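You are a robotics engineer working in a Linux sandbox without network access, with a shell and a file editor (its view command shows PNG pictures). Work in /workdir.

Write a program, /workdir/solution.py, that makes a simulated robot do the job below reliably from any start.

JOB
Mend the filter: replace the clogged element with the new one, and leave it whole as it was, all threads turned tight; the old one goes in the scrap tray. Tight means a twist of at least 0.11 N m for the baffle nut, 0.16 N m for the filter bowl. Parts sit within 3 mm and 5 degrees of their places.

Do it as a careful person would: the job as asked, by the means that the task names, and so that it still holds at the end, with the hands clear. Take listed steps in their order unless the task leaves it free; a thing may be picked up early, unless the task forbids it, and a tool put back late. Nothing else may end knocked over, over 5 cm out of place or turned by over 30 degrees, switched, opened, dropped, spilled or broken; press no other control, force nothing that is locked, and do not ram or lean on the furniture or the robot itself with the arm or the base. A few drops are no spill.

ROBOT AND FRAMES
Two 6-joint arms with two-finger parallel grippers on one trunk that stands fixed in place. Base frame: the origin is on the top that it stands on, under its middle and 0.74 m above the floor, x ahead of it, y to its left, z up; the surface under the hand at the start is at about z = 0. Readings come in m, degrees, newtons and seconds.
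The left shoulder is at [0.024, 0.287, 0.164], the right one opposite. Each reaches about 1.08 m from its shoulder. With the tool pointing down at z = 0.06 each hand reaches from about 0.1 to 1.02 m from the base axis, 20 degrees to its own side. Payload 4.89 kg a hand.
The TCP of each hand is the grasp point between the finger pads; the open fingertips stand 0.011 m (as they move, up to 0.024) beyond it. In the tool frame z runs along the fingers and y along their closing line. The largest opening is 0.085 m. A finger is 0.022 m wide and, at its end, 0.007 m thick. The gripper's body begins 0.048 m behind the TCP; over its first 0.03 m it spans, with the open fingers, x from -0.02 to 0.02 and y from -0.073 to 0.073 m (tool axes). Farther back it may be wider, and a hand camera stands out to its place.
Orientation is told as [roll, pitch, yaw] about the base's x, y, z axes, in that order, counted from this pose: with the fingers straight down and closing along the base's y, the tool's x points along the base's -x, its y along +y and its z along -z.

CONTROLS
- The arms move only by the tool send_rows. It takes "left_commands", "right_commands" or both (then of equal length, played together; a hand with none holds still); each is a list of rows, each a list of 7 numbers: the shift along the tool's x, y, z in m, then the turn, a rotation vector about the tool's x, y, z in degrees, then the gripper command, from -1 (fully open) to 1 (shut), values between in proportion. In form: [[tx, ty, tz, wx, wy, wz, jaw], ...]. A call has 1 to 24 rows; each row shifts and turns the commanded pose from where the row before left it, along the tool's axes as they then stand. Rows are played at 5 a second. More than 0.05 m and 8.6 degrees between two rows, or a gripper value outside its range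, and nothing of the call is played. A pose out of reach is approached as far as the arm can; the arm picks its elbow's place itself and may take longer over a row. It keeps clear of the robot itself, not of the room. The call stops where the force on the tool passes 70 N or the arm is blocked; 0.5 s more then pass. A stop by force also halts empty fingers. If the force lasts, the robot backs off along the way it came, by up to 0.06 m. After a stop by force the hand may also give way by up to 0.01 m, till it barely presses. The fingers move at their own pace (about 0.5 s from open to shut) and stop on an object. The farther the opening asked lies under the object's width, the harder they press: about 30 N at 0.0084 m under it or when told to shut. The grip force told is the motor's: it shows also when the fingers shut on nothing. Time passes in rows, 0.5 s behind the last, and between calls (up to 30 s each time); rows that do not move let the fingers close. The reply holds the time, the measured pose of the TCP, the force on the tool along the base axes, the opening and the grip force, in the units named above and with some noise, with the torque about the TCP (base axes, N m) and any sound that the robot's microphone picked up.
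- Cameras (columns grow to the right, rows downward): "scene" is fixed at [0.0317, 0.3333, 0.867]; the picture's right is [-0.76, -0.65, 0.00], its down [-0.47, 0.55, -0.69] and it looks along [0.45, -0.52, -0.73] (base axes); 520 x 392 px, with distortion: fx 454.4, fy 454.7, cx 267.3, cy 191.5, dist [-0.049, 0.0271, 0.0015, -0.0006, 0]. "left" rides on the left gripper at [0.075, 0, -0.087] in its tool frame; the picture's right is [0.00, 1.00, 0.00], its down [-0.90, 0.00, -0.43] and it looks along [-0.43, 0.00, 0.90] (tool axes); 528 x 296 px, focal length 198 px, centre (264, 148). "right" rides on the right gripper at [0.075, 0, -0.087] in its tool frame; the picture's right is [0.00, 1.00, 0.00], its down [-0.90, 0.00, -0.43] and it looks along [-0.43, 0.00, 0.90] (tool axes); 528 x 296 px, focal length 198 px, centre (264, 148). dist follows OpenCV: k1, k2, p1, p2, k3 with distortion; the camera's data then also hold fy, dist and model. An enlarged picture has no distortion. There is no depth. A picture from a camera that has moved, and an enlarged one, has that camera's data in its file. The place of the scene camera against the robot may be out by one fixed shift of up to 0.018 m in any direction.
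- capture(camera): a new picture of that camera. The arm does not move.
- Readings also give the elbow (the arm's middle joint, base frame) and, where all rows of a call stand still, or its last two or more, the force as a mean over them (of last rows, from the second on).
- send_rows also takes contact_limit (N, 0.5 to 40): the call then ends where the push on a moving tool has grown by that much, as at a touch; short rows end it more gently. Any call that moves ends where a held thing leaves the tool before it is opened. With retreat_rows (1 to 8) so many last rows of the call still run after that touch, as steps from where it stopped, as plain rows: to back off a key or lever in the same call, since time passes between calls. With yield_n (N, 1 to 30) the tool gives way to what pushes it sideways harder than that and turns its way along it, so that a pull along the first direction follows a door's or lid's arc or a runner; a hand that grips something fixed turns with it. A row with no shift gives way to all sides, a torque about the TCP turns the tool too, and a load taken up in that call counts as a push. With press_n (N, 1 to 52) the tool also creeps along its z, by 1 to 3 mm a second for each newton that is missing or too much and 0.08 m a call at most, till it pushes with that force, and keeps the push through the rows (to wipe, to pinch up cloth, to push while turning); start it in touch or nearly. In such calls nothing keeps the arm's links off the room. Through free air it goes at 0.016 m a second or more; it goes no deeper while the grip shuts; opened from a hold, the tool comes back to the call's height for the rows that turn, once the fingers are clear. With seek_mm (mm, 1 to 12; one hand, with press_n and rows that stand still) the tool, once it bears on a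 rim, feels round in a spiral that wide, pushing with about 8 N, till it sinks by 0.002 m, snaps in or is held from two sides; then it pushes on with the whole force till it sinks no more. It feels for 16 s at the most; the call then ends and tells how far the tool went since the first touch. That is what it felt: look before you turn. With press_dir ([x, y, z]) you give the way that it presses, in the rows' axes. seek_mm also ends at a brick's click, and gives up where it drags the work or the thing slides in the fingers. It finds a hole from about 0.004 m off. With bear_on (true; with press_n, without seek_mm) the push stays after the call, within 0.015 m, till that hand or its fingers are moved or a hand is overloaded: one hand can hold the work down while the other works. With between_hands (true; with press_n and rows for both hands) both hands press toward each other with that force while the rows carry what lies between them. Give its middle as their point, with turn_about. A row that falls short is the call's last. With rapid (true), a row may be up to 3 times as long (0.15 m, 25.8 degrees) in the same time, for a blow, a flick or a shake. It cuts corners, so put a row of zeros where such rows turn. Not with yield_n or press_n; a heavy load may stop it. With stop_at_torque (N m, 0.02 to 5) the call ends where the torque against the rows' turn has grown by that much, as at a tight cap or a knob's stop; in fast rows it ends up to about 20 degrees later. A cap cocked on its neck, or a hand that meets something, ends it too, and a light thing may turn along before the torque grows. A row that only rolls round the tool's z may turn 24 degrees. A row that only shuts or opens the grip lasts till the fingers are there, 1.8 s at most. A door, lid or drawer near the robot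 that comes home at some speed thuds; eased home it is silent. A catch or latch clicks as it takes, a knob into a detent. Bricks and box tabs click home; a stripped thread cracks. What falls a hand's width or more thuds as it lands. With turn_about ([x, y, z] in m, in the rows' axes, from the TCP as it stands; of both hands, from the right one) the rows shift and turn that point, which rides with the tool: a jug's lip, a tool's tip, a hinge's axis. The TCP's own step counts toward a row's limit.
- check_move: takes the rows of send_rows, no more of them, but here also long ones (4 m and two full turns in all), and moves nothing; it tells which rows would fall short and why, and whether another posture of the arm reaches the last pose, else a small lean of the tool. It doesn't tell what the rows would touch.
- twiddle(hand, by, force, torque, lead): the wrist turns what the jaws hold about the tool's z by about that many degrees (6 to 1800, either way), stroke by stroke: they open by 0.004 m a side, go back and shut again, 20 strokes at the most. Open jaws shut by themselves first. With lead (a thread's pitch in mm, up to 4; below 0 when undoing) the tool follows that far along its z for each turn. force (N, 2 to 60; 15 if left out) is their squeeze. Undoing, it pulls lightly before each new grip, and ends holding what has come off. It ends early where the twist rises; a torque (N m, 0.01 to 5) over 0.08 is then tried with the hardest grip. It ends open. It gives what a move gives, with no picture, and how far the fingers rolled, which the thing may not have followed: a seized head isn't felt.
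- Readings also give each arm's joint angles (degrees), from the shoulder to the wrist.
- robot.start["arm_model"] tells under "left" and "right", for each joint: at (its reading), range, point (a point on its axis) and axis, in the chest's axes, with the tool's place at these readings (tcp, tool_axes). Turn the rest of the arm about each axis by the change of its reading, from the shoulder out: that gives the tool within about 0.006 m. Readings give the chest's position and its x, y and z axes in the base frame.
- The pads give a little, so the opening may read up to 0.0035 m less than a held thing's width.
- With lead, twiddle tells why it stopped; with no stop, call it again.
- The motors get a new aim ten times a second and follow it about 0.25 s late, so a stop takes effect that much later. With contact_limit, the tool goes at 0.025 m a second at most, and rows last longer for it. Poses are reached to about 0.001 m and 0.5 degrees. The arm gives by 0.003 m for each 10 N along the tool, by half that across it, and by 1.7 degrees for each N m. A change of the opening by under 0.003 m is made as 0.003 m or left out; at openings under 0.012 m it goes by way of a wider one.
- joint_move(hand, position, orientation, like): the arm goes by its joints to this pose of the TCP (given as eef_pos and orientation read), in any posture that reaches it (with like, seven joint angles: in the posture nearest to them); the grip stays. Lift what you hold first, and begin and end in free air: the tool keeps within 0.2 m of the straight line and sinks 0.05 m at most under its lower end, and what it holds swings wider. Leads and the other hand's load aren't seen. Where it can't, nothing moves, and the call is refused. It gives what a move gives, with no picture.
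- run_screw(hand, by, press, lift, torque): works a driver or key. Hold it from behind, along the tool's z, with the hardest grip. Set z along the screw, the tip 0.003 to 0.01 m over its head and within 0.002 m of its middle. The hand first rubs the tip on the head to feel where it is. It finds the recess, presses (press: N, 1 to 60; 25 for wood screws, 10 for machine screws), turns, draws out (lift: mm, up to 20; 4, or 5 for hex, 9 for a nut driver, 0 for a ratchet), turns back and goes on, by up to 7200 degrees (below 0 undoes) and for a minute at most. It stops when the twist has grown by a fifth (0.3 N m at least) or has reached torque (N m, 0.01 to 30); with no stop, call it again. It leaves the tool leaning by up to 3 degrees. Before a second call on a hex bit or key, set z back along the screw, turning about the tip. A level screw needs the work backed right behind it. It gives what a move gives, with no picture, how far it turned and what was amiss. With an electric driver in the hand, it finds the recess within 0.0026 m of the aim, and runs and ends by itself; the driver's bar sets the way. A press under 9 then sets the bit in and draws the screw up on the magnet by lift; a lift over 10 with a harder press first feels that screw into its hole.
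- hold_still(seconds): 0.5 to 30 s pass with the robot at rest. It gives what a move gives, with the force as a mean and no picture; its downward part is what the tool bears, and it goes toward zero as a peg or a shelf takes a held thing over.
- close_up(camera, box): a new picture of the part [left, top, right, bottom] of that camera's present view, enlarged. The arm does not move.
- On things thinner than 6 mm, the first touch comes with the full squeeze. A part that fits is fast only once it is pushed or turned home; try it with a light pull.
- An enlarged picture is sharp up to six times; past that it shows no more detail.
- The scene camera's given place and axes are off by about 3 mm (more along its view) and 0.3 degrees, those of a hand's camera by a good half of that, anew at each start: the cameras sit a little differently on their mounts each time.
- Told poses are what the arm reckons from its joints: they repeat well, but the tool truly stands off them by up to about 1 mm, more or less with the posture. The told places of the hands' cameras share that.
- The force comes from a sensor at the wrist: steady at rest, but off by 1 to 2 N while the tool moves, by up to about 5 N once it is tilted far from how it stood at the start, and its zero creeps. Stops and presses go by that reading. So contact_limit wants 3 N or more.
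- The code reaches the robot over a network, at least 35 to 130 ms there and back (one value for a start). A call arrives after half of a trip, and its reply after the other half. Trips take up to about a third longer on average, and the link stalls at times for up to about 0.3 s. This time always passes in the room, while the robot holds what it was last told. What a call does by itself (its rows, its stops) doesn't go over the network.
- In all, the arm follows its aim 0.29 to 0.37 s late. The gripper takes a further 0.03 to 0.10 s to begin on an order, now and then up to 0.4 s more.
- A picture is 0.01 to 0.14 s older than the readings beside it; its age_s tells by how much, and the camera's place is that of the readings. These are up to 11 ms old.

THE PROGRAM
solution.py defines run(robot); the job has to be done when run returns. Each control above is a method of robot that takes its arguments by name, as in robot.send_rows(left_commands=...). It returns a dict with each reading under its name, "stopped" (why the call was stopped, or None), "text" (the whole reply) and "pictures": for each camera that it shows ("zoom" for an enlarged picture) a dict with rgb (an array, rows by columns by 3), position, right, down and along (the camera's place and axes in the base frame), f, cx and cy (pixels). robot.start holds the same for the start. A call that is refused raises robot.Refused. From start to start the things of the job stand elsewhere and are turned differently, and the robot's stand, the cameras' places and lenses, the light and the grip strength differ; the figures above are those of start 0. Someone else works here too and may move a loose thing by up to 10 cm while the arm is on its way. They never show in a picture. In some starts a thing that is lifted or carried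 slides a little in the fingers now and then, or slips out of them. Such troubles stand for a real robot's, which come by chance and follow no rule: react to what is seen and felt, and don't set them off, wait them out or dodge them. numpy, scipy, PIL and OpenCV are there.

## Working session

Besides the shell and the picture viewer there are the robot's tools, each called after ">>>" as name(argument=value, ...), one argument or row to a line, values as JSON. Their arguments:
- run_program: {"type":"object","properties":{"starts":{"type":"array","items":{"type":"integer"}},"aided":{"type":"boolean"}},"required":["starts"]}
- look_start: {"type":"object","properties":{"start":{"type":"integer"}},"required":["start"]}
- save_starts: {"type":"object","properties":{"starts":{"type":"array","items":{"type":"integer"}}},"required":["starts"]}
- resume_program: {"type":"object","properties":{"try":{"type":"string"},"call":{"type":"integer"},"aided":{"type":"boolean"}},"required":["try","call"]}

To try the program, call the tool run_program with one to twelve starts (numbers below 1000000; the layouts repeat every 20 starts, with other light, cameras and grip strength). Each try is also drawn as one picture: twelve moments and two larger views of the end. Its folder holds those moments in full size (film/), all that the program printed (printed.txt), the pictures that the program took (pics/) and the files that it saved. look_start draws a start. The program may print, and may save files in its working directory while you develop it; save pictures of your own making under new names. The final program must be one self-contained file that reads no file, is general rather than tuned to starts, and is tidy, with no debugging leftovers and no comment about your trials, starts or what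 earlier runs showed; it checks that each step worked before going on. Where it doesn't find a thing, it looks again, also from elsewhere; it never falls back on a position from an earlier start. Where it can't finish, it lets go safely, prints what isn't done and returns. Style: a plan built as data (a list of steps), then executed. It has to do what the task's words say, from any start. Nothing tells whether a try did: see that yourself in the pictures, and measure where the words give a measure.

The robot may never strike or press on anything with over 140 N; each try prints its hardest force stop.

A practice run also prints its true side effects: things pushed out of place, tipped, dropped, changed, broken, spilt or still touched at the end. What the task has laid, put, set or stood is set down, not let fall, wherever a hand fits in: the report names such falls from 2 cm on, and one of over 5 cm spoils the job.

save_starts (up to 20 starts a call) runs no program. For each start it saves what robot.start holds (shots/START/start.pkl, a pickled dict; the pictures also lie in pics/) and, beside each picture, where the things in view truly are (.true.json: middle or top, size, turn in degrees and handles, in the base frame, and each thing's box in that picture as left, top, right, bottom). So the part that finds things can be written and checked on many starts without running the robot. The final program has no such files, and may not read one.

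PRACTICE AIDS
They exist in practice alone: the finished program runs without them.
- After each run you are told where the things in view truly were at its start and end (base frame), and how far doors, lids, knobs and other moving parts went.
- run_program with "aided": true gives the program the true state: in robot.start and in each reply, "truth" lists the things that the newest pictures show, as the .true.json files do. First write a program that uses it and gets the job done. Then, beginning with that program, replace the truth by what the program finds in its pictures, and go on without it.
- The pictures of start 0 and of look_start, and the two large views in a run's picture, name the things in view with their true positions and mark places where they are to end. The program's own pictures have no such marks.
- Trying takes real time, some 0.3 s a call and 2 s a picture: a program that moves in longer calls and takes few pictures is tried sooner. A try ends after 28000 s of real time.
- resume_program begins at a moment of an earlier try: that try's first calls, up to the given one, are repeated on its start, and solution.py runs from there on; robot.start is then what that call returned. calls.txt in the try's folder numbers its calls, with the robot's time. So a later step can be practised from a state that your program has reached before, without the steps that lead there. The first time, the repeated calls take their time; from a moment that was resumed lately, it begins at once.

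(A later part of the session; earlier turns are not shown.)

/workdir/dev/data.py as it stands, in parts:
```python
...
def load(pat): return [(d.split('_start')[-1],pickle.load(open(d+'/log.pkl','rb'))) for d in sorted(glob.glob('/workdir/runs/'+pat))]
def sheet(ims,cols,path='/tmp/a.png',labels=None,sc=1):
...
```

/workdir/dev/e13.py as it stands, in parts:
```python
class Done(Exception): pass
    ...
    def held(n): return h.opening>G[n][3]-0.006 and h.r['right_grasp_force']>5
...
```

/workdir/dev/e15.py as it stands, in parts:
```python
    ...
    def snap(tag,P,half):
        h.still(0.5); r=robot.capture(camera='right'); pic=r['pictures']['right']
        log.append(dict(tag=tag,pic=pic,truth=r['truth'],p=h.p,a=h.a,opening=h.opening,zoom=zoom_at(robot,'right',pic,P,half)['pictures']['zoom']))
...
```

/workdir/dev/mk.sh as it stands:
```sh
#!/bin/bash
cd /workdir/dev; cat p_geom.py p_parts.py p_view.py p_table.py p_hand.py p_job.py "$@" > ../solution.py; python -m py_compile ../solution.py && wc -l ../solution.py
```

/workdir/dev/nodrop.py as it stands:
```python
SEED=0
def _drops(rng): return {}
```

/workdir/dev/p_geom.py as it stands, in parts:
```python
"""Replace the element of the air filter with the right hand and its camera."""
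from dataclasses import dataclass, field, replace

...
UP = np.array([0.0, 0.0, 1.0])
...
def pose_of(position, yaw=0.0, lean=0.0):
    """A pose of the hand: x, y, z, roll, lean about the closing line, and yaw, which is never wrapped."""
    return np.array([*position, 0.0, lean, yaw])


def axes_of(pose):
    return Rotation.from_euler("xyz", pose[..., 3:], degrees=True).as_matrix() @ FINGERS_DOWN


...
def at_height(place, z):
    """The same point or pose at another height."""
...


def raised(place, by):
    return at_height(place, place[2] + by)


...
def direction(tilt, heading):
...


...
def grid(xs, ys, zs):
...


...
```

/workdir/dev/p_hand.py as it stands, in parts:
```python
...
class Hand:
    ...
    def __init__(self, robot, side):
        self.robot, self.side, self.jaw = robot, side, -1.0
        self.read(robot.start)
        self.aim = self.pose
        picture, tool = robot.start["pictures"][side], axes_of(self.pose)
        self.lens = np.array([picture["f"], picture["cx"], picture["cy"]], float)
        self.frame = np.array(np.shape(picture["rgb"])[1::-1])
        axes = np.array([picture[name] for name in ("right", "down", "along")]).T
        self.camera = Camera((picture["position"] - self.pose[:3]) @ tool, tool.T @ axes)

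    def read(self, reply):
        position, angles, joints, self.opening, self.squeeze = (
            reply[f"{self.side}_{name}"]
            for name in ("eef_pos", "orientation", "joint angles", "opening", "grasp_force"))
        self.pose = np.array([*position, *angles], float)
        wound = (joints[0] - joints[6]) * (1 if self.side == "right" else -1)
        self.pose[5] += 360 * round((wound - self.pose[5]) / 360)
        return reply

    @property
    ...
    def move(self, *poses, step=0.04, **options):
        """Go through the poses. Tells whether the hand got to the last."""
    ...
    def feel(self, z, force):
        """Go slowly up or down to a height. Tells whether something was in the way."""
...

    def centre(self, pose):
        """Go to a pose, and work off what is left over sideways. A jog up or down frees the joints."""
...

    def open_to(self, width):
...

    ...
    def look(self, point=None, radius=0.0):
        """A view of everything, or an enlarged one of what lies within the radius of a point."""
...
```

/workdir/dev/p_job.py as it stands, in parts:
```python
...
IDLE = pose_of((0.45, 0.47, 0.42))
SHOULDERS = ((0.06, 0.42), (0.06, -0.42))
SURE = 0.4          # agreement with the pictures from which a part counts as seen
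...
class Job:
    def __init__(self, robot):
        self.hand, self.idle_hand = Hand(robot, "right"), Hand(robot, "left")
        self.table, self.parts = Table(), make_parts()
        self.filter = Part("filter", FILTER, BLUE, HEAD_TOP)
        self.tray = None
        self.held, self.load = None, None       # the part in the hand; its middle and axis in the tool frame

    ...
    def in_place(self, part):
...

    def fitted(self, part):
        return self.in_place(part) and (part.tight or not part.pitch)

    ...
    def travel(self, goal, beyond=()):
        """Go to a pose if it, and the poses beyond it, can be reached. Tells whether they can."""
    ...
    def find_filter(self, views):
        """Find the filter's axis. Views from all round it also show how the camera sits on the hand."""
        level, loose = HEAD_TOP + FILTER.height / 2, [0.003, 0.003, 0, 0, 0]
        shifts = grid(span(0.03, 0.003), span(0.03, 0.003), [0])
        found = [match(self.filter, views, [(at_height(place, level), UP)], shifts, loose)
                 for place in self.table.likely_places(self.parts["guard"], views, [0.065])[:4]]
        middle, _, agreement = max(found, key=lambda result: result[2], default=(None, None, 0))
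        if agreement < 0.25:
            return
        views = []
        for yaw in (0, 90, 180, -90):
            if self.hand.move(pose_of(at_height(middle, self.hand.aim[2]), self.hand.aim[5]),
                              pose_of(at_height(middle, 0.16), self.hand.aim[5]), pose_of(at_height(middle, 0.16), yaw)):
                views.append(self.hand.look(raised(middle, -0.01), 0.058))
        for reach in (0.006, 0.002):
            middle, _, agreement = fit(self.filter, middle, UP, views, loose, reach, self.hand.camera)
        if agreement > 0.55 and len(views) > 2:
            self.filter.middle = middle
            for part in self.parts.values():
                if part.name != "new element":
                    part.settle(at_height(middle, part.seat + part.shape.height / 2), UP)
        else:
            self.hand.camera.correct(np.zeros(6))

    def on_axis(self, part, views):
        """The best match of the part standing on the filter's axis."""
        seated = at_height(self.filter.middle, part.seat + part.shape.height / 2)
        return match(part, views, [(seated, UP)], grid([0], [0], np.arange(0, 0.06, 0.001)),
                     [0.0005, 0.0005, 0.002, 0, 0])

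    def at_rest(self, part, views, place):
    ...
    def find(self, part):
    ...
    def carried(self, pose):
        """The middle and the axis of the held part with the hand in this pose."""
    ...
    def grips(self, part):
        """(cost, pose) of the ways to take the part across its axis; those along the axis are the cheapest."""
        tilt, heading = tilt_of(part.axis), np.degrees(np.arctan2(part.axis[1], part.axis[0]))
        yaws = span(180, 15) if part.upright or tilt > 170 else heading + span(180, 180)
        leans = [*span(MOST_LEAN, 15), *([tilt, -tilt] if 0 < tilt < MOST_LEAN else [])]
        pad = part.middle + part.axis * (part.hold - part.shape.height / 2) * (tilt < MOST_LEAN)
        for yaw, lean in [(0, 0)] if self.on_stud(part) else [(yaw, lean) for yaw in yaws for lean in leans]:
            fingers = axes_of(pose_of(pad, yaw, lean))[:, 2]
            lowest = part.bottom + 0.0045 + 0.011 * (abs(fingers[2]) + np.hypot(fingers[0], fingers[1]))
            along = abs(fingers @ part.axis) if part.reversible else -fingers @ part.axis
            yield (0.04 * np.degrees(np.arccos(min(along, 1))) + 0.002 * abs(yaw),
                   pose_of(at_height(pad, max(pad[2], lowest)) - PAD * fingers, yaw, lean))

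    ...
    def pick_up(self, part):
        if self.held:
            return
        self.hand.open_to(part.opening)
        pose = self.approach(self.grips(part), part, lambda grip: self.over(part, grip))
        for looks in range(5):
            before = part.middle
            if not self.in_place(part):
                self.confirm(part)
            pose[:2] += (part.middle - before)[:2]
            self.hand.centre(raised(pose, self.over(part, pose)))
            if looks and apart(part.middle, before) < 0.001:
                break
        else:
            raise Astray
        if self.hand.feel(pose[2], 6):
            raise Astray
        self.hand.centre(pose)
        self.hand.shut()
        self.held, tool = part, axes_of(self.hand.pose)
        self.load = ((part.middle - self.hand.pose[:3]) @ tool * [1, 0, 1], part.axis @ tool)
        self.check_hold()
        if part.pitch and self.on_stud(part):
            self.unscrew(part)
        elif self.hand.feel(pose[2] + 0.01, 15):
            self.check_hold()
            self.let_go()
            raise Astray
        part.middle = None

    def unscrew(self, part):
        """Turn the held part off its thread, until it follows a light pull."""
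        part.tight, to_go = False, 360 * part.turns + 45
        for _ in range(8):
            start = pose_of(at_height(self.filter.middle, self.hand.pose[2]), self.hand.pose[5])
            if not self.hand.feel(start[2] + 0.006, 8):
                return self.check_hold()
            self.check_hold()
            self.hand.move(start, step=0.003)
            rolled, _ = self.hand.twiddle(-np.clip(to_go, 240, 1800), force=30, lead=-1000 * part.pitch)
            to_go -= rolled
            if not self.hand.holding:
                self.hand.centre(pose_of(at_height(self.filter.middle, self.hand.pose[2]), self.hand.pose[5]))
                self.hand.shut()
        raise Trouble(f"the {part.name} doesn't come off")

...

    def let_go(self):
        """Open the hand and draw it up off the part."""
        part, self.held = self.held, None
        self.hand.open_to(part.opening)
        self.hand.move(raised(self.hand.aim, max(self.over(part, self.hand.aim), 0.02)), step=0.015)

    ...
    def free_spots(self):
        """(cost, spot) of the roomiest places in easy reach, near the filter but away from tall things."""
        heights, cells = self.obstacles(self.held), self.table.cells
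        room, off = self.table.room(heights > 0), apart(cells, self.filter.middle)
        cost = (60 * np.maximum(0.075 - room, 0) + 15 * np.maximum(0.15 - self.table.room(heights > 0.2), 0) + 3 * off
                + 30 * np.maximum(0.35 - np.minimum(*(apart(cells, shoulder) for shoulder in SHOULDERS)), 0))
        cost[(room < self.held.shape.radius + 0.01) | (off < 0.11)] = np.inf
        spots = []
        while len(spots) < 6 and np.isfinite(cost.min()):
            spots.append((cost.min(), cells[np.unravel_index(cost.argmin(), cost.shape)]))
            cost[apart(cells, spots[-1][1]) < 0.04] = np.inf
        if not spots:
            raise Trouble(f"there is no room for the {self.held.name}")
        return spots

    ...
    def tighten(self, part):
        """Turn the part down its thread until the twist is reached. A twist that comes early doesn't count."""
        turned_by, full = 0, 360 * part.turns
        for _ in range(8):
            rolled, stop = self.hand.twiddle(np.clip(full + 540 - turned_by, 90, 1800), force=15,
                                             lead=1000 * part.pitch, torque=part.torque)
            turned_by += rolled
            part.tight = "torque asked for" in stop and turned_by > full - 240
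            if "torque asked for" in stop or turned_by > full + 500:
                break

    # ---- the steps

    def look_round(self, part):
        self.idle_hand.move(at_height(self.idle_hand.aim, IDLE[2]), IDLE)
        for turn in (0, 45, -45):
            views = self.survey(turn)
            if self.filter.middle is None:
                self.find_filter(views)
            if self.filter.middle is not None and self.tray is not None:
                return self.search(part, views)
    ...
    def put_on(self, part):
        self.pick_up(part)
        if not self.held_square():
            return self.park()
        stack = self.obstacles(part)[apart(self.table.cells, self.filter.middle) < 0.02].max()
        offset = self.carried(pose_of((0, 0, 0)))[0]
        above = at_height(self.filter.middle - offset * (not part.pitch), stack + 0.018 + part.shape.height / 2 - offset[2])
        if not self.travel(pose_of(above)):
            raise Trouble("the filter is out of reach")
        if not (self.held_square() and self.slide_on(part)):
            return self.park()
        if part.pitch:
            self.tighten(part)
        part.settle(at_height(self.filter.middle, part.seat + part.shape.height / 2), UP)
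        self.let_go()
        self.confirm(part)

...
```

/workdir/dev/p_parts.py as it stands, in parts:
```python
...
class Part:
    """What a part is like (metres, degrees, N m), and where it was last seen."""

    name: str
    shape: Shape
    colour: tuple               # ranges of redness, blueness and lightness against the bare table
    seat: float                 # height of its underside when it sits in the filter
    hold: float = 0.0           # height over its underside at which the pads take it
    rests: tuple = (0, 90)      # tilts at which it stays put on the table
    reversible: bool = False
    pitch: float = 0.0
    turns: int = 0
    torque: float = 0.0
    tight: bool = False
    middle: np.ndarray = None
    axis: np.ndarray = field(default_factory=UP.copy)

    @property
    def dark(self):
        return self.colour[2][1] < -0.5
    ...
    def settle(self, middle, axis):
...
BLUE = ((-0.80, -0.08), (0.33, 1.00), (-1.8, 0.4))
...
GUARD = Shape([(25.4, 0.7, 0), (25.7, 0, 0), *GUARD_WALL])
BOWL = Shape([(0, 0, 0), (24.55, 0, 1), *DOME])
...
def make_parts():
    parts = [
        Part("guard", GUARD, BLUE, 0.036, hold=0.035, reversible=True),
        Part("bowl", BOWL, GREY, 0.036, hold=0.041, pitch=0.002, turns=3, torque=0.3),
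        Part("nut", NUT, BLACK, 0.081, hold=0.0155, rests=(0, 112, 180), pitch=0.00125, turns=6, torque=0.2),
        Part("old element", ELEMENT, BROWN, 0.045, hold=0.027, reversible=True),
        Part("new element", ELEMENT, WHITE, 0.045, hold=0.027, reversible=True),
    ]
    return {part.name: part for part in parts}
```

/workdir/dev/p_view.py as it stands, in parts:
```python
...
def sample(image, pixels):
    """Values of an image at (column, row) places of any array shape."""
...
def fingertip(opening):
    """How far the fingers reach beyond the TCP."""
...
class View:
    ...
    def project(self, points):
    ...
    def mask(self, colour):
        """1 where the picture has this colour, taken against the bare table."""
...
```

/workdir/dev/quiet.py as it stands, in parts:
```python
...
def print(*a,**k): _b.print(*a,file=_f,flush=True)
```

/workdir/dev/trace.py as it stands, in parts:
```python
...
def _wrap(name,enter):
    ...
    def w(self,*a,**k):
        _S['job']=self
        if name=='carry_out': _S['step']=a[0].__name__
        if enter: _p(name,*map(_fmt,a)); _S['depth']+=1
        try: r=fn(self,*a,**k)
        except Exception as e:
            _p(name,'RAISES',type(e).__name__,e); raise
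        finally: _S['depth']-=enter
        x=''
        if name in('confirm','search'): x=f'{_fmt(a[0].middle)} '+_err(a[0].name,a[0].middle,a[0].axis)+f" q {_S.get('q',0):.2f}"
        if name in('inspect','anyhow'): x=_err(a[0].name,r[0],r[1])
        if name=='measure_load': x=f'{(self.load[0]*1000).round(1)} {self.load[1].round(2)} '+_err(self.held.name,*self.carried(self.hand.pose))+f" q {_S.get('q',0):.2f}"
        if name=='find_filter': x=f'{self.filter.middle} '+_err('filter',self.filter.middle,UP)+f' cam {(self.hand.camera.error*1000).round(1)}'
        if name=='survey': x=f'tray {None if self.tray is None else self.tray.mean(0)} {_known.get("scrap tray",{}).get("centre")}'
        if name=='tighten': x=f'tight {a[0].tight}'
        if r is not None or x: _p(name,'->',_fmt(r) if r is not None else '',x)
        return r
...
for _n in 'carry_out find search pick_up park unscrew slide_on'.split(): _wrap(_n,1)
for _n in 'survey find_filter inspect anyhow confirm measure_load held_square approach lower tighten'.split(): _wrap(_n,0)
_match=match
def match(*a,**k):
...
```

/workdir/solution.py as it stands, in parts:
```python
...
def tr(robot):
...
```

View /tmp/a.png

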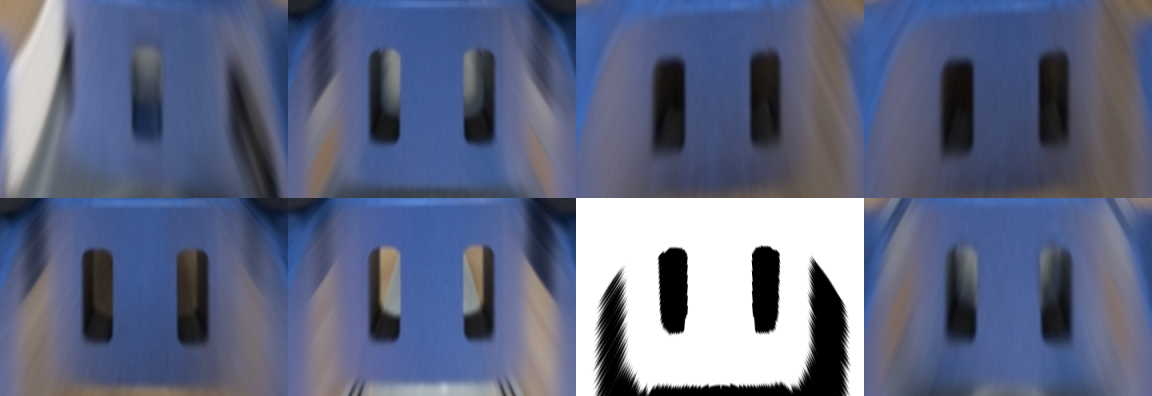

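```bash
cd /workdir/dev && cat > probe.py <<'E'


def run(robot):
    job=Job(robot); h=job.hand
    job.idle_hand.move(at_height(job.idle_hand.aim, IDLE[2]), IDLE)
    h.move(pose_of((0.33,-0.05,0.30)))
    for yaw in (0,90,-90):
        print('yaw',yaw)
        for x in np.arange(0.48,0.0,-0.04):
            line=''
            for y in np.arange(0.36,-0.37,-0.04):
                rows=h.rows([pose_of((0.33,-0.05,0.2),yaw),pose_of((x,y,0.2),yaw),pose_of((x,y,0.03),yaw)],0.2,45)
                t=robot.check_move(right_commands=rows)['text']
                line+=' .' if 'every row' in t else ' A' if 'other arm' in t else ' '+t[t.find('joint ')+6] if 'at its end' in t else ' ?'
            print(f'{x:.2f}',line)
E
./mk.sh probe.py; cat > t1.py <<'E'
from dv import *
D=pickle.load(open('/workdir/runs/019_start54/table.pkl','rb'))
im=cv2.applyColorMap((D['h'][::-1,::-1]/0.28*255).astype(np.uint8),cv2.COLORMAP_JET)[...,::-1]
im=cv2.resize(im,None,fx=4,fy=4,interpolation=0)
for v in np.arange(-0.5,0.6,0.1): cv2.line(im,(int((0.6-v)*800),0),(int((0.6-v)*800),500),(255,255,255),1); cv2.line(im,(0,int((0.62-v)*800)),(964,int((0.62-v)*800)),(255,255,255),1)
sheet([im],1)
E
python t1.py
```

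```text
1123 ../solution.py
```

>>> run_program(
  starts=[54],
  aided=true,
)

```text
start 54: the program ran to its end; ended at 74 s after 686 calls; force stops 0; side effects: none; picture: runs/024_start54/film.png
truly, at the start (base frame, m): new element middle [0.235, -0.14, 0.018], turned -164.0 degrees; filter bowl middle [0.298, 0.0, 0.081], turned -90.0 degrees; bowl guard middle [0.298, 0.0, 0.065], turned -90.0 degrees; scrap tray top [0.188, 0.131, 0.004], turned -129.0 degrees; filter leaflet middle [0.525, 0.113, 0.133], turned -75.0 degrees; pallet leaflet middle [0.577, -0.45, 0.133], turned -90.0 degrees
truly, at the end (base frame, m): new element middle [0.235, -0.14, 0.018], turned -164.0 degrees; filter bowl middle [0.298, 0.0, 0.081], turned -90.0 degrees; bowl guard middle [0.298, 0.0, 0.065], turned -90.0 degrees; scrap tray top [0.188, 0.131, 0.004], turned -129.0 degrees; filter leaflet middle [0.525, 0.113, 0.133], turned -75.0 degrees; pallet plate middle [0.268, -0.25, 0.022], turned -86.0 degrees; scrap tray middle [0.188, 0.131, 0.015], turned -129.0 degrees
yaw 0
0.48  3 . . . . . . . . . . . . . . . . . .
0.44  A . . . . . . . . . . . . . . . . . .
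0.40  . . . . . . . . . . . . . . . . . . .
0.36  . . . . . . . . . . . . . . . . . . .
0.32  . . . . . . . . . . . . . . . . . . .
0.28  A A A A . . . . . . . . . . . . . ? ?
0.24  A A A A A . . . . . . . . . . . ? ? ?
0.20  A A A A A . . . . . . . . . . ? ? ? ?
0.16  A A A A A A . . . . . . . . ? ? ? ? ?
0.12  A A A A A A . . . . . . . . ? ? ? ? ?
0.08  A A A A A A . . . ? . . . . ? ? ? ? ?
0.04  A A A A A A ? ? ? ? ? ? . . ? ? ? ? ?
yaw 90
0.48  3 . . . . . . . . . . . . . . . . . .
0.44  A . . . . . . . . . . . . . . . . . .
0.40  . . . . . . . . . . . . . . . . . . .
0.36  . . . . . . . . . . . . . . . . . . .
0.32  . . . . . . . . . . . . . . . . . . .
0.28  . A A . . . . . . . . . . . . . . ? ?
0.24  A A A A . . . . . . . . . . . . ? ? ?
0.20  A A A A A . . . . . . . . . . ? ? ? ?
0.16  A A A A A A . . . . . . . . ? ? ? ? ?
0.12  A A A A A A . . . . . . . . ? ? ? ? ?
0.08  A A A A A A . . ? ? ? . . . ? ? ? ? ?
0.04  A A A A A A ? . ? ? ? . . . ? ? ? ? ?
yaw -90
0.48  3 . . . . . . . . . . . . . . . . . .
0.44  A . . . . . . . . . . . . . . . . . .
0.40  . . . . . . . . . . . . . . . . . . .
0.36  . . . . . . . . . . . . . . . . . . .
0.32  . . . . . . . . . . . . . . . . . . .
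0.28  . A A . . . . . . . . . . . . . . ? ?
0.24  A A A A . . . . . . . . . . . . ? ? ?
0.20  A A A A A A . . . . . . . . . ? ? ? ?
0.16  A A A A A A A . . . . . . . ? ? ? ? ?
0.12  A A A A A A A . . . . . . . ? ? ? ? ?
0.08  A A A A A A A . ? ? ? . . . ? ? ? ? ?
0.04  A A A A A A ? . ? ? ? . . . ? ? ? ? ?
```

View /tmp/a.png

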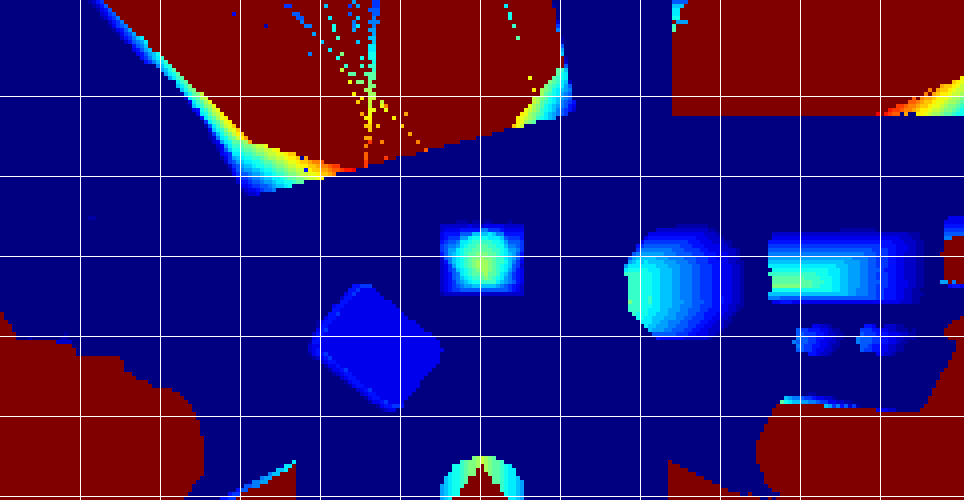

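```bash
cd /workdir/dev && python - <<'E'
import re
def sub(f,a,b,n=1):
    s=open(f).read(); assert s.count(a)>=1,(f,a); open(f,'w').write(s.replace(a,b,n))
sub('p_geom.py','dataclass, field, replace','dataclass, field')
sub('p_parts.py','''    reversible: bool = False
''','''    reversible: bool = False
    snaps: bool = False
''')
sub('p_parts.py','hold=0.035, reversible=True)','hold=0.035, reversible=True, snaps=True)')
open('p_view.py','a').write('''

def window_heading(views, middle):
    """Heading of the windows of the upright guard, which repeat every 60 degrees."""
    total = 0
    for view in views:
        x, y, _ = view.eye - middle
        headings = np.degrees(np.arctan2(y, x)) + np.arange(-29.5, 30)
        wall = raised(middle, 0.008) + [GUARD.radius * direction(90, heading) for heading in headings]
        total += (1 - sample(view.mask(BLUE), view.project(wall))) @ np.exp(6j * np.radians(headings))
    return np.degrees(np.angle(total)) / 6

''')
sub('p_hand.py','''self.robot, self.side, self.jaw = robot, side, -1.0''','''self.robot, self.side, self.jaw, self.sounds = robot, side, -1.0, ""''')
sub('p_hand.py','''        self.pose[5] += 360 * round((wound - self.pose[5]) / 360)
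''','''        self.pose[5] += 360 * round((wound - self.pose[5]) / 360)
        self.sounds += str(reply.get("heard", ""))
''')
J='p_job.py'
sub(J,'SHOULDERS = ((0.06, 0.42), (0.06, -0.42))','SHOULDERS = ((0.06, 0.39), (0.06, -0.42))')
sub(J,'''        self.tray = None
''','''        self.tray, self.windows = None, 0.0
''')
sub(J,'''self.in_place(part) and (part.tight or not part.pitch)''','''self.in_place(part) and part.tight''')
sub(J,'''part.seat + part.shape.height / 2), UP)
        else:
            self.hand.camera.correct''','''part.seat + part.shape.height / 2), UP)
            self.windows = window_heading(views, self.parts["guard"].middle)
        else:
            self.hand.camera.correct''')
sub(J,'''        """The best match of the part standing on the filter's axis."""
        seated = at_height(self.filter.middle, part.seat + part.shape.height / 2)
        return match(part, views, [(seated, UP)], grid([0], [0], np.arange(0, 0.06, 0.001)),
                     [0.0005, 0.0005, 0.002, 0, 0])
''','''        """The best match of the part standing on the filter's axis; the guard is matched with the bowl in it."""
        shown = self.filter if part.snaps else part
        seated = at_height(self.filter.middle, part.seat + shown.shape.height / 2)
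        middle, axis, agreement = match(shown, views, [(seated, UP)], grid([0], [0], np.arange(0, 0.06, 0.001)),
                                        [0.0005, 0.0005, 0.002, 0, 0])
        return raised(middle, (part.shape.height - shown.shape.height) / 2), axis, agreement
''')
sub(J,'yield (0.04 * np.degrees','yield (0.15 * np.degrees')
sub(J,'''        self.held, tool = part, axes_of(self.hand.pose)
''','''        self.held, part.tight, tool = part, False, axes_of(self.hand.pose)
''')
sub(J,'''        elif self.hand.feel(pose[2] + 0.01, 15):''','''        elif self.hand.feel(pose[2] + 0.015, 35 if part.snaps else 15):''')
sub(J,'''        part.tight, to_go = False, 360 * part.turns + 45''','''        to_go = 360 * part.turns + 45''')
sub(J,'''        cost = (60 * np.maximum(0.075 - room, 0) + 15''','''        cost = (60 * np.maximum(self.held.shape.radius + 0.042 - room, 0) + 15''')
sub(J,'''(off < 0.11)] = np.inf''','''(off < 0.11) | (np.abs(cells[..., 1]) > 0.28)] = np.inf''')
sub(J,'''    # ---- the steps
''','''    def snap_home(self, part):
        """Push the guard's rim down with a fingertip on each side of the bowl, and listen for the snap."""
        width = 2 * BOWL.radius + 0.002
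        rim = pose_of(at_height(self.filter.middle, part.top + fingertip(width)), self.hand.aim[5])
        self.hand.open_to(width)
        self.hand.centre(raised(rim, 0.015))
        self.hand.move(raised(rim, -0.008), step=0.002, contact_limit=25)
        self.hand.move(raised(rim, 0.001), step=0.005)
        self.draw_back(part)
        part.tight = self.hand.sounds.rfind("snap") > self.hand.sounds.rfind("pop")

    def yaw_as_it_was(self, part):
        """The yaw of the hand at which the held part looks as it did at the start."""
        if not part.snaps:
            return 0.0
        middle, _ = self.carried(self.hand.pose)
        heading = window_heading([self.hand.look(middle, 0.04)], middle)
        return (self.hand.pose[5] + self.windows - heading + 30) % 60 - 30

    # ---- the steps
''')
sub(J,'''    def let_go(self):
        """Open the hand and draw it up off the part."""
        part, self.held = self.held, None
        self.hand.open_to''','''    def draw_back(self, part):
        """Open the hand and draw it up off the part."""
        self.held = None
        self.hand.open_to''')
s=open(J).read().replace('self.let_go()','self.draw_back(part)'); open(J,'w').write(s)
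sub(J,'''        offset = self.carried(pose_of((0, 0, 0)))[0]
''','''        yaw = self.yaw_as_it_was(part)
        offset = self.carried(pose_of((0, 0, 0), yaw))[0]
''')
sub(J,'self.travel(pose_of(above)):','self.travel(pose_of(above, yaw)):')
sub(J,'''        if part.pitch:
            self.tighten(part)
        part.settle(at_height(self.filter.middle, part.seat + part.shape.height / 2), UP)
        self.draw_back(part)
''','''        part.tight = self.tighten(part) if part.pitch else True
        part.settle(at_height(self.filter.middle, part.seat + part.shape.height / 2), UP)
        self.draw_back(part)
        if part.snaps:
            self.snap_home(part)
''')
sub(J,'''        """Turn the part down its thread until the twist is reached. A twist that comes early doesn't count."""''','''        """Turn the part down its thread. Tells whether the twist was reached, and not before the thread's end."""''')
sub(J,'''            part.tight = "torque asked for" in stop and turned_by > full - 240
            if "torque asked for" in stop or turned_by > full + 500:
                break
''','''            if "torque asked for" in stop or turned_by > full + 500:
                break
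        return "torque asked for" in stop and turned_by > full - 240
''')
sub('trace.py',"        if name=='tighten': x=f'tight {a[0].tight}'\n","        if name=='snap_home': x=f'tight {a[0].tight}'\n")
sub('trace.py',"approach lower tighten'","approach lower tighten snap_home yaw_as_it_was'")
sub('trace.py',"cam {(self.hand.camera.error*1000).round(1)}'","cam {(self.hand.camera.error*1000).round(1)} windows {self.windows:.1f}'")
E
./mk.sh trace.py nodrop.py
```

```text
1238 ../solution.py
```

>>> run_program(
  starts=[60,61,62,63,64,65,66,67,68,69],
  aided=true,
)

```text
start 60: the program ran to its end; ended at 1326 s after 605 calls; force stops 0; side effects: none; picture: runs/025_start60/film.png
truly, at the start (base frame, m): new element middle [0.287, -0.059, 0.018], turned -81.0 degrees; filter bowl middle [0.348, -0.1, 0.081], turned -90.0 degrees; bowl guard middle [0.348, -0.1, 0.065], turned -90.0 degrees; pallet leaflet middle [0.626, -0.55, 0.133], turned -90.0 degrees; filter leaflet middle [0.588, -0.074, 0.133], turned -94.0 degrees; pallet plate middle [0.318, -0.35, 0.022], turned -86.0 degrees; scrap tray middle [0.335, 0.103, 0.015], turned -90.0 degrees
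truly, at the end (base frame, m): filter bowl middle [0.348, -0.1, 0.081], turned -135.0 degrees; bowl guard middle [0.348, -0.1, 0.065], turned -87.0 degrees; clogged element middle [0.336, 0.103, 0.022], turned -90.0 degrees; scrap tray top [0.335, 0.103, 0.004], turned -90.0 degrees; filter leaflet middle [0.588, -0.074, 0.133], turned -94.0 degrees; scrap tray middle [0.335, 0.103, 0.015], turned -90.0 degrees; pallet plate middle [0.318, -0.35, 0.022], turned -86.0 degrees
The filter is mended.

start 61: the program ran to its end; ended at 2410 s after 1831 calls; force stops 0; side effects: none; picture: runs/025_start61/film.png
truly, at the start (base frame, m): new element middle [0.26, -0.125, 0.018], turned -101.0 degrees; filter bowl middle [0.348, -0.1, 0.081], turned -90.0 degrees; bowl guard middle [0.348, -0.1, 0.065], turned -90.0 degrees; filter leaflet middle [0.539, -0.071, 0.133], turned -92.0 degrees; pallet plate middle [0.318, -0.35, 0.022], turned -86.0 degrees; pallet leaflet middle [0.626, -0.55, 0.133], turned -90.0 degrees; scrap tray middle [0.309, 0.121, 0.015], turned -65.0 degrees
truly, at the end (base frame, m): filter bowl middle [0.348, -0.1, 0.081], turned -86.0 degrees; bowl guard middle [0.348, -0.1, 0.065], turned -149.0 degrees; clogged element middle [0.308, 0.119, 0.022], turned -90.0 degrees; scrap tray top [0.309, 0.121, 0.004], turned -65.0 degrees; filter leaflet middle [0.539, -0.071, 0.133], turned -92.0 degrees; scrap tray middle [0.309, 0.121, 0.015], turned -65.0 degrees; pallet plate middle [0.318, -0.35, 0.022], turned -86.0 degrees
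The filter is mended.

start 62: the program ran to its end; ended at 1274 s after 918 calls; force stops 0; side effects: none; picture: runs/025_start62/film.png
truly, at the start (base frame, m): new element middle [0.337, -0.08, 0.018], turned 45.0 degrees; filter bowl middle [0.348, 0.0, 0.081], turned -90.0 degrees; bowl guard middle [0.348, 0.0, 0.065], turned -90.0 degrees; filter leaflet middle [0.606, 0.007, 0.133], turned -97.0 degrees; pallet leaflet middle [0.627, -0.45, 0.133], turned -90.0 degrees; pallet plate middle [0.318, -0.25, 0.022], turned -86.0 degrees; scrap tray middle [0.281, 0.171, 0.015], turned -54.0 degrees
truly, at the end (base frame, m): new element middle [0.337, -0.08, 0.018], turned 45.0 degrees; baffle nut middle [0.164, -0.085, 0.008], turned 92.0 degrees; filter bowl middle [0.25, -0.094, 0.045], turned -172.0 degrees; bowl guard middle [0.231, 0.002, 0.029], turned -90.0 degrees; clogged element middle [0.285, 0.164, 0.022], turned -30.0 degrees; scrap tray top [0.281, 0.171, 0.004], turned -54.0 degrees; scrap tray middle [0.281, 0.171, 0.015], turned -54.0 degrees; pallet plate middle [0.318, -0.25, 0.022], turned -86.0 degrees; filter leaflet middle [0.606, 0.007, 0.133], turned -97.0 degrees
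Stopped: the new element is nowhere to be seen. Not done: fit the new element; screw the baffle nut on tight; screw the bowl on tight; put the guard back.

start 63: the program ran to its end; ended at 1613 s after 1160 calls; force stops 0; side effects: none; picture: runs/025_start63/film.png
truly, at the start (base frame, m): new element middle [0.369, -0.033, 0.018], turned 80.0 degrees; filter bowl middle [0.348, 0.05, 0.081], turned -90.0 degrees; bowl guard middle [0.348, 0.05, 0.065], turned -90.0 degrees; scrap tray top [0.314, 0.211, 0.004], turned -118.0 degrees; filter leaflet middle [0.586, 0.132, 0.133], turned -89.0 degrees; pallet plate middle [0.318, -0.2, 0.022], turned -86.0 degrees; scrap tray middle [0.314, 0.211, 0.015], turned -118.0 degrees
truly, at the end (base frame, m): new element middle [0.369, -0.033, 0.018], turned 80.0 degrees; filter bowl middle [0.256, -0.044, 0.045], turned -162.0 degrees; bowl guard middle [0.237, 0.05, 0.029], turned -90.0 degrees; clogged element middle [0.315, 0.207, 0.022], turned -120.0 degrees; scrap tray top [0.314, 0.212, 0.004], turned -118.0 degrees; pallet leaflet middle [0.636, -0.402, 0.133], turned -92.0 degrees; pallet plate middle [0.318, -0.2, 0.022], turned -86.0 degrees; filter leaflet middle [0.586, 0.133, 0.133], turned -89.0 degrees; pallet foot middle [0.248, -0.36, 0.021], turned -90.0 degrees
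Stopped: it keeps going wrong with the new element. Not done: fit the new element; screw the baffle nut on tight; screw the bowl on tight; put the guard back.

start 64: the program ran to its end; ended at 1283 s after 621 calls; force stops 0; side effects: none; picture: runs/025_start64/film.png
truly, at the start (base frame, m): new element middle [0.357, -0.122, 0.018], turned -100.0 degrees; filter bowl middle [0.298, -0.05, 0.081], turned -90.0 degrees; bowl guard middle [0.298, -0.05, 0.065], turned -90.0 degrees; scrap tray top [0.29, 0.158, 0.004], turned -91.0 degrees; pallet leaflet middle [0.576, -0.5, 0.133], turned -90.0 degrees; filter leaflet middle [0.523, -0.016, 0.133], turned -92.0 degrees
truly, at the end (base frame, m): filter bowl middle [0.298, -0.05, 0.081], turned 173.0 degrees; bowl guard middle [0.298, -0.05, 0.065], turned -90.0 degrees; clogged element middle [0.288, 0.15, 0.022], turned -90.0 degrees; scrap tray top [0.29, 0.158, 0.004], turned -91.0 degrees; filter leaflet middle [0.523, -0.016, 0.133], turned -92.0 degrees; scrap tray middle [0.29, 0.158, 0.015], turned -91.0 degrees; pallet plate middle [0.268, -0.3, 0.022], turned -86.0 degrees
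solution.py:386: RuntimeWarning: Mean of empty slice.
  return np.minimum(1.0, 0.1 + 3 * np.hstack(hits).mean(axis=1))
  ret = um.true_divide(
The filter is mended.

start 65: the program ran to its end; ended at 2921 s after 2557 calls; force stops 0; side effects: none; picture: runs/025_start65/film.png
truly, at the start (base frame, m): new element middle [0.31, -0.116, 0.018], turned -152.0 degrees; filter bowl middle [0.348, -0.05, 0.081], turned -90.0 degrees; bowl guard middle [0.348, -0.05, 0.065], turned -90.0 degrees; scrap tray top [0.203, 0.026, 0.004], turned -94.0 degrees; pallet leaflet middle [0.626, -0.5, 0.133], turned -90.0 degrees; filter leaflet middle [0.543, 0.023, 0.133], turned -99.0 degrees
truly, at the end (base frame, m): new element middle [0.31, -0.116, 0.018], turned -152.0 degrees; baffle nut middle [0.359, 0.211, 0.008], turned 122.0 degrees; filter bowl middle [0.226, -0.11, 0.045], turned 122.0 degrees; bowl guard middle [0.311, 0.136, 0.029], turned -90.0 degrees; clogged element middle [0.204, 0.024, 0.022], turned -90.0 degrees; scrap tray top [0.203, 0.026, 0.004], turned -94.0 degrees; pallet leaflet middle [0.626, -0.5, 0.133], turned -90.0 degrees; pallet plate middle [0.318, -0.3, 0.022], turned -86.0 degrees; filter leaflet middle [0.545, 0.022, 0.133], turned -99.0 degrees; pallet foot middle [0.248, -0.46, 0.021], turned -90.0 degrees
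solution.py:386: RuntimeWarning: Mean of empty slice.
  return np.minimum(1.0, 0.1 + 3 * np.hstack(hits).mean(axis=1))
  ret = um.true_divide(
Stopped: it keeps going wrong with the new element. Not done: fit the new element; screw the baffle nut on tight; screw the bowl on tight; put the guard back.

start 66: the program ran to its end; ended at 1635 s after 921 calls; force stops 0; side effects: none; picture: runs/025_start66/film.png
truly, at the start (base frame, m): new element middle [0.204, -0.042, 0.018], turned -61.0 degrees; filter bowl middle [0.348, 0.05, 0.081], turned -90.0 degrees; bowl guard middle [0.348, 0.05, 0.065], turned -90.0 degrees; scrap tray top [0.233, 0.123, 0.004], turned -109.0 degrees; filter leaflet middle [0.535, 0.135, 0.133], turned -99.0 degrees; pallet leaflet middle [0.627, -0.4, 0.133], turned -90.0 degrees; pallet plate middle [0.318, -0.2, 0.022], turned -86.0 degrees; scrap tray middle [0.233, 0.123, 0.015], turned -109.0 degrees
truly, at the end (base frame, m): filter bowl middle [0.348, 0.05, 0.081], turned -119.0 degrees; bowl guard middle [0.348, 0.05, 0.065], turned -90.0 degrees; clogged element middle [0.232, 0.123, 0.022], turned -90.0 degrees; scrap tray top [0.233, 0.123, 0.004], turned -109.0 degrees; filter leaflet middle [0.535, 0.135, 0.133], turned -99.0 degrees; scrap tray middle [0.233, 0.123, 0.015], turned -109.0 degrees; pallet plate middle [0.318, -0.2, 0.022], turned -86.0 degrees
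The filter is mended.

start 67: the program ran to its end; ended at 539 s after 264 calls; force stops 0; side effects: none; picture: runs/025_start67/film.png
truly, at the start (base frame, m): filter bowl middle [0.298, -0.05, 0.081], turned -90.0 degrees; bowl guard middle [0.298, -0.05, 0.065], turned -90.0 degrees; filter leaflet middle [0.501, -0.056, 0.133], turned -91.0 degrees; pallet leaflet middle [0.576, -0.5, 0.133], turned -90.0 degrees; pallet plate middle [0.268, -0.3, 0.022], turned -86.0 degrees; scrap tray middle [0.263, 0.162, 0.015], turned -64.0 degrees
truly, at the end (base frame, m): new element middle [0.239, -0.183, 0.018], turned -17.0 degrees; baffle nut middle [0.372, 0.235, 0.008], turned 74.0 degrees; filter bowl middle [0.185, 0.05, 0.045], turned -88.0 degrees; bowl guard middle [0.181, -0.05, 0.029], turned -90.0 degrees; filter leaflet middle [0.501, -0.056, 0.133], turned -91.0 degrees; scrap tray middle [0.263, 0.162, 0.015], turned -64.0 degrees
Stopped: the table can't be looked over. Not done: fit the new element; screw the baffle nut on tight; screw the bowl on tight; put the guard back.

start 68: the program ran to its end; ended at 997 s after 655 calls; force stops 0; side effects: none; picture: runs/025_start68/film.png
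truly, at the start (base frame, m): new element middle [0.322, 0.015, 0.018], turned 64.0 degrees; filter bowl middle [0.298, -0.05, 0.081], turned -90.0 degrees; bowl guard middle [0.298, -0.05, 0.065], turned -90.0 degrees; pallet leaflet middle [0.576, -0.5, 0.133], turned -90.0 degrees; filter leaflet middle [0.521, -0.009, 0.133], turned -99.0 degrees
truly, at the end (base frame, m): new element middle [0.322, 0.015, 0.018], turned 64.0 degrees; baffle nut middle [0.381, 0.245, 0.008], turned 90.0 degrees; filter bowl middle [0.28, 0.09, 0.045], turned -88.0 degrees; bowl guard middle [0.184, -0.09, 0.029], turned -90.0 degrees; clogged element middle [0.143, 0.054, 0.022], turned -120.0 degrees; scrap tray top [0.144, 0.053, 0.004], turned -101.0 degrees; scrap tray middle [0.144, 0.053, 0.015], turned -101.0 degrees; filter leaflet middle [0.521, -0.009, 0.133], turned -99.0 degrees; pallet plate middle [0.268, -0.3, 0.022], turned -86.0 degrees
solution.py:386: RuntimeWarning: Mean of empty slice.
  return np.minimum(1.0, 0.1 + 3 * np.hstack(hits).mean(axis=1))
  ret = um.true_divide(
Stopped: the new element is nowhere to be seen. Not done: fit the new element; screw the baffle nut on tight; screw the bowl on tight; put the guard back.

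start 69: the program ran to its end; ended at 1248 s after 915 calls; force stops 0; side effects: none; picture: runs/025_start69/film.png
truly, at the start (base frame, m): new element middle [0.304, -0.117, 0.018], turned 106.0 degrees; filter bowl middle [0.348, -0.05, 0.081], turned -90.0 degrees; bowl guard middle [0.348, -0.05, 0.065], turned -90.0 degrees; filter leaflet middle [0.563, 0.066, 0.133], turned -88.0 degrees; pallet leaflet middle [0.626, -0.5, 0.133], turned -90.0 degrees; pallet plate middle [0.318, -0.3, 0.022], turned -86.0 degrees
truly, at the end (base frame, m): new element middle [0.304, -0.117, 0.018], turned 106.0 degrees; baffle nut middle [0.146, -0.08, 0.008], turned 91.0 degrees; filter bowl middle [0.37, -0.17, 0.045], turned -89.0 degrees; bowl guard middle [0.23, -0.05, 0.029], turned -90.0 degrees; clogged element middle [0.26, 0.099, 0.022], turned -90.0 degrees; scrap tray top [0.26, 0.1, 0.004], turned -109.0 degrees; scrap tray middle [0.26, 0.1, 0.015], turned -109.0 degrees; filter leaflet middle [0.563, 0.066, 0.133], turned -88.0 degrees; pallet plate middle [0.318, -0.3, 0.022], turned -86.0 degrees
Stopped: the new element is nowhere to be seen. Not done: fit the new element; screw the baffle nut on tight; screw the bowl on tight; put the guard back.
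```

```bash
cd /workdir/dev && cat > tr.sh <<'E'
#!/bin/bash
# tr.sh run from to
f=$(ls -d /workdir/runs/$1)/trace.txt
awk -v a=${2:-0} -v b=${3:-99999} '$1+0>=a && $1+0<=b' $f | grep -v "survey ->\|the force on the tool changed\|held_square -> True\|lower -> True" | sed 's/  */ /g; s/\[ /[/g; s/ \]/]/g' | cut -c1-${W:-150}
E
chmod +x tr.sh; for s in 60 61 62 63 64 65 66 67 68 69; do echo == $s; ./tr.sh 025_start$s 0 130 | grep -i "find_filter\|inspect\|search ->" ; done; ./tr.sh 025_start62 500 900 | head -50
```

```text
== 60
 63.8 find_filter -> [0.3481 -0.0999 0.0805] err [0.1 0.1 -0.5] tilt 0/0 cam [-1. 0.3 -2.6 0.6 -0.7 -0.1] windows -29.8
 81.5 inspect -> ([0.5151 -0.3372 0.0225] [-0. -0. 1.] 0.132) err [228.1 -278.2 4.5] tilt 0/0
 91.1 inspect -> ([0. -0.16 0.018] [0. 0. 1.] 0.000) err [-287. -101. 0.] tilt 0/0
 100.5 inspect -> ([0. -0.15 0.018] [0. 0. 1.] 0.000) err [-287. -91. 0.] tilt 0/0
 100.5 search -> None q 0.00
== 61
 59.5 find_filter -> [0.3478 -0.1 0.0805] err [-0.2 0. -0.5] tilt 0/0 cam [-0.4 1.1 -0.8 0.5 0.9 0.6] windows -29.4
 79.3 inspect -> ([0.3284 -0.1186 0.0206] [-0.5401 0.8416 0.0018] 0.157) err [68.4 6.4 2.6] tilt 90/0
 91.6 inspect -> ([0.2493 -0.4244 0.1142] [0.9784 0.1223 0.1666] 0.245) err [-10.7 -299.4 96.2] tilt 80/0
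 102.7 inspect -> ([0. -0.16 0.018] [0. 0. 1.] 0.000) err [-260. -35. 0.] tilt 0/0
 102.7 search -> None q 0.00
== 62
 58.6 find_filter -> [0.348 -0.0002 0.0805] err [0. -0.2 -0.5] tilt 0/0 cam [-1.3 1.3 -1.9 0.4 -0.5 -0.] windows 29.7
 78.5 inspect -> ([0.3238 0.024 0.0148] [0.9993 -0.0156 0.0348] 0.308) err [-13.2 104. -3.2] tilt 88/0
 91.3 inspect -> ([0. -0.16 0.018] [0. 0. 1.] 0.000) err [-337. -80. 0.] tilt 0/0
 99.8 inspect -> ([0. -0.155 0.018] [0. 0. 1.] 0.000) err [-337. -75. 0.] tilt 0/0
 99.8 search -> None q 0.00
== 63
 56.9 find_filter -> [0.3479 0.0499 0.0805] err [-0.1 -0.1 -0.5] tilt 0/0 cam [-0.7 0.2 -2.1 3.2 -0.2 0.1] windows -29.9
 76.4 inspect -> ([0.514 -0.2064 0.0636] [0.8296 -0.0008 0.5584] 0.566) err [145. -173.4 45.6] tilt 56/0
 87.8 inspect -> ([0.3244 0.0741 0.0152] [0.997 0.0091 0.0772] 0.421) err [-44.6 107.1 -2.8] tilt 86/0
 101.2 inspect -> ([0. -0.16 0.018] [0. 0. 1.] 0.000) err [-369. -127. 0.] tilt 0/0
 101.2 search -> [0.514 -0.2064 0.0636] err [145. -173.4 45.6] tilt 56/0 q 0.00
== 64
 60.8 find_filter -> [0.2975 -0.0499 0.0805] err [-0.5 0.1 -0.5] tilt 0/0 cam [1.4 1.8 -4.8 2.4 0.4 -0.1] windows -29.4
 78.5 inspect -> ([0.62 0.36 0.018] [0. 0. 1.] 0.000) err [263. 482. 0.] tilt 0/0
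 86.2 inspect -> ([0.4434 -0.2838 0.1134] [0.8823 -0.0006 0.4708] 0.528) err [86.4 -161.8 95.4] tilt 62/0
 97.2 inspect -> ([0. 0.11 0.018] [0. 0. 1.] 0.000) err [-357. 232. 0.] tilt 0/0
 97.2 search -> [0.4434 -0.2838 0.1134] err [86.4 -161.8 95.4] tilt 62/0 q 0.00
== 65
 60.8 find_filter -> [0.3481 -0.0503 0.0805] err [0.1 -0.3 -0.5] tilt 0/0 cam [-1.3 -0.3 1.2 1.7 -0.5 -0.] windows -29.4
 80.9 inspect -> ([0.3243 -0.0258 0.0146] [0.9973 0.0069 0.0728] 0.427) err [14.3 90.2 -3.4] tilt 86/0
 92.1 inspect -> ([0.5101 -0.2895 0.0689] [0.8294 -0.0106 0.5586] 0.530) err [200.1 -173.5 50.9] tilt 56/0
 103.8 inspect -> ([0. -0.16 0.018] [0. 0. 1.] 0.000) err [-310. -44. 0.] tilt 0/0
 103.8 search -> [0.5101 -0.2895 0.0689] err [200.1 -173.5 50.9] tilt 56/0 q 0.00
== 66
 61.2 find_filter -> [0.3483 0.0509 0.0805] err [0.3 0.9 -0.5] tilt 0/0 cam [-1. 0.2 2.2 -0.1 -1.5 -0.5] windows 29.9
 81.8 inspect -> ([0.5019 -0.2053 0.0802] [0.8321 0.0034 0.5547] 0.528) err [297.9 -163.3 62.2] tilt 56/0
 94.0 inspect -> ([0.2664 -0.2609 0.1501] [0.0677 -0.9795 0.1897] 0.282) err [62.4 -218.9 132.1] tilt 79/0
 105.9 inspect -> ([0. -0.15 0.018] [0. 0. 1.] 0.000) err [-204. -108. 0.] tilt 0/0
 105.9 search -> [0.5019 -0.2053 0.0802] err [297.9 -163.3 62.2] tilt 56/0 q 0.00
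== 67
 57.6 find_filter -> [0.2978 -0.0499 0.0805] err [-0.2 0.1 -0.5] tilt 0/0 cam [1.1 -0.4 0.5 1.8 -3.4 -1.8] windows -29.8
 75.2 inspect -> ([0.6192 0.2483 0.095] [0.6763 -0.0006 0.7366] 0.471) err [380.2 431.3 77.] tilt 43/0 (old)
 84.5 inspect -> ([0.5813 0.1933 0.1301] [0.6763 -0.0055 0.7366] 0.380) err [342.3 376.3 112.1] tilt 43/0 (old)
 96.2 inspect -> ([0. -0.16 0.018] [0. 0. 1.] 0.000) err [-239. 23. 0.] tilt 0/0
 96.2 search -> [0.6192 0.2483 0.095] err [380.2 431.3 77.] tilt 43/0 q 0.00
== 68
 59.5 find_filter -> [0.2978 -0.0497 0.0805] err [-0.2 0.3 -0.5] tilt 0/0 cam [-1.4 1.1 2.6 -0.4 -0.8 -0.2] windows 29.9
 77.5 inspect -> ([0.4762 -0.3171 0.104] [0.7356 -0.3276 0.5929] 0.591) err [154.2 -332.1 86.] tilt 54/0
 77.5 search -> [0.4762 -0.3171 0.104] err [154.2 -332.1 86.] tilt 54/0 q 0.59
== 69
 59.3 find_filter -> [0.3481 -0.0503 0.0805] err [0.1 -0.3 -0.5] tilt 0/0 cam [-0.8 -1.2 0.6 0.5 0.2 0.3] windows -30.0
 79.1 inspect -> ([0.3236 -0.0748 0.0146] [0.9991 0.0065 0.0424] 0.323) err [19.6 42.2 -3.4] tilt 88/0
 91.3 inspect -> ([0. -0.16 0.018] [0. 0. 1.] 0.000) err [-304. -43. 0.] tilt 0/0
 99.8 inspect -> ([0. -0.155 0.018] [0. 0. 1.] 0.000) err [-304. -38. 0.] tilt 0/0
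 99.8 search -> None q 0.00
 510.6 approach -> [0.2504 -0.0951 0.0569 0. 0. -30.] 
 517.7 confirm -> [0.2501 -0.0946 0.0445] err [0.1 -0.6 -0.5] tilt 0/0 q 0.89
 517.7 carry_out take_off set_aside nut
 517.7 pick_up nut
 524.4 approach -> [0.348 -0.0002 0.1095 0. 0. 0.] 
 532.1 unscrew nut
 603.3 twiddle -1800.0 -910.0 None [0.3482, -0.0003, 0.1122] [0.2, 0.7, -170.4] 0.036
 671.1 twiddle -1295.0 -720.0 None [0.3477, -0.0006, 0.1151] [-0.3, -0.4, -170.9] 0.036
 722.4 twiddle -575.0 -540.0 it has come off its thread and is still held [0.3478, -0.0003, 0.1227] [0.1, -0.4, -171.2] 0.0241
 723.5 park
 724.6 measure_load -> True [-0.5 -0.1 22.7] [-0.05 0.01 -1.] err [-0.8 -0.3 -1.4] tilt 2/0 q 0.67
 735.5 approach -> [0.1645 -0.0849 0.0308 0. -0. 0.] 
 742.0 confirm -> [0.164 -0.0846 0.0075] err [-0. 0.4 -0.5] tilt 0/0 q 0.67
 742.0 carry_out scrap scrapped old element
 742.0 pick_up old element
 749.5 approach -> [0.348 -0.0002 0.085 0. 0. 0.] 
 762.4 measure_load -> True [-0.2 -0.1 22.3] [0. 0. -1.] err [-0.1 -0.5 -0.3] tilt 0/0 q 0.69
 770.5 approach -> [0.2849 0.1647 0.0444 0. 0. 60.] 
 779.6 confirm -> [0.2849 0.1647 0.022] err [-0.1 0.7 0.] tilt 0/0 q 0.68
 779.6 carry_out put_on fitted new element
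 779.6 pick_up new element
 787.4 approach -> [0.4696 0.1673 0.1398 0. 0. -6.8681] 
 788.5 confirm RAISES Astray 
 788.5 pick_up RAISES Astray 
 788.5 find new element
 824.6 search new element <7>
 840.4 anyhow -> ([0. -0.16 0.135] [0. 0. 1.] 0.000) err [-337. -80. 117.] tilt 0/0
 840.4 inspect -> ([0. -0.16 0.018] [0. 0. 1.] 0.000) err [-337. -80. 0.] tilt 0/0
 849.0 anyhow -> ([0. -0.155 0.135] [0. 0. 1.] 0.000) err [-337. -75. 117.] tilt 0/0
 849.0 inspect -> ([0. -0.155 0.018] [0. 0. 1.] 0.000) err [-337. -75. 0.] tilt 0/0
 857.5 anyhow -> ([0. -0.15 0.135] [0. 0. 1.] 0.000) err [-337. -70. 117.] tilt 0/0
 857.5 inspect -> ([0. -0.15 0.018] [0. 0. 1.] 0.000) err [-337. -70. 0.] tilt 0/0
 857.5 search -> None q 0.00
 893.2 search new element <7>
```

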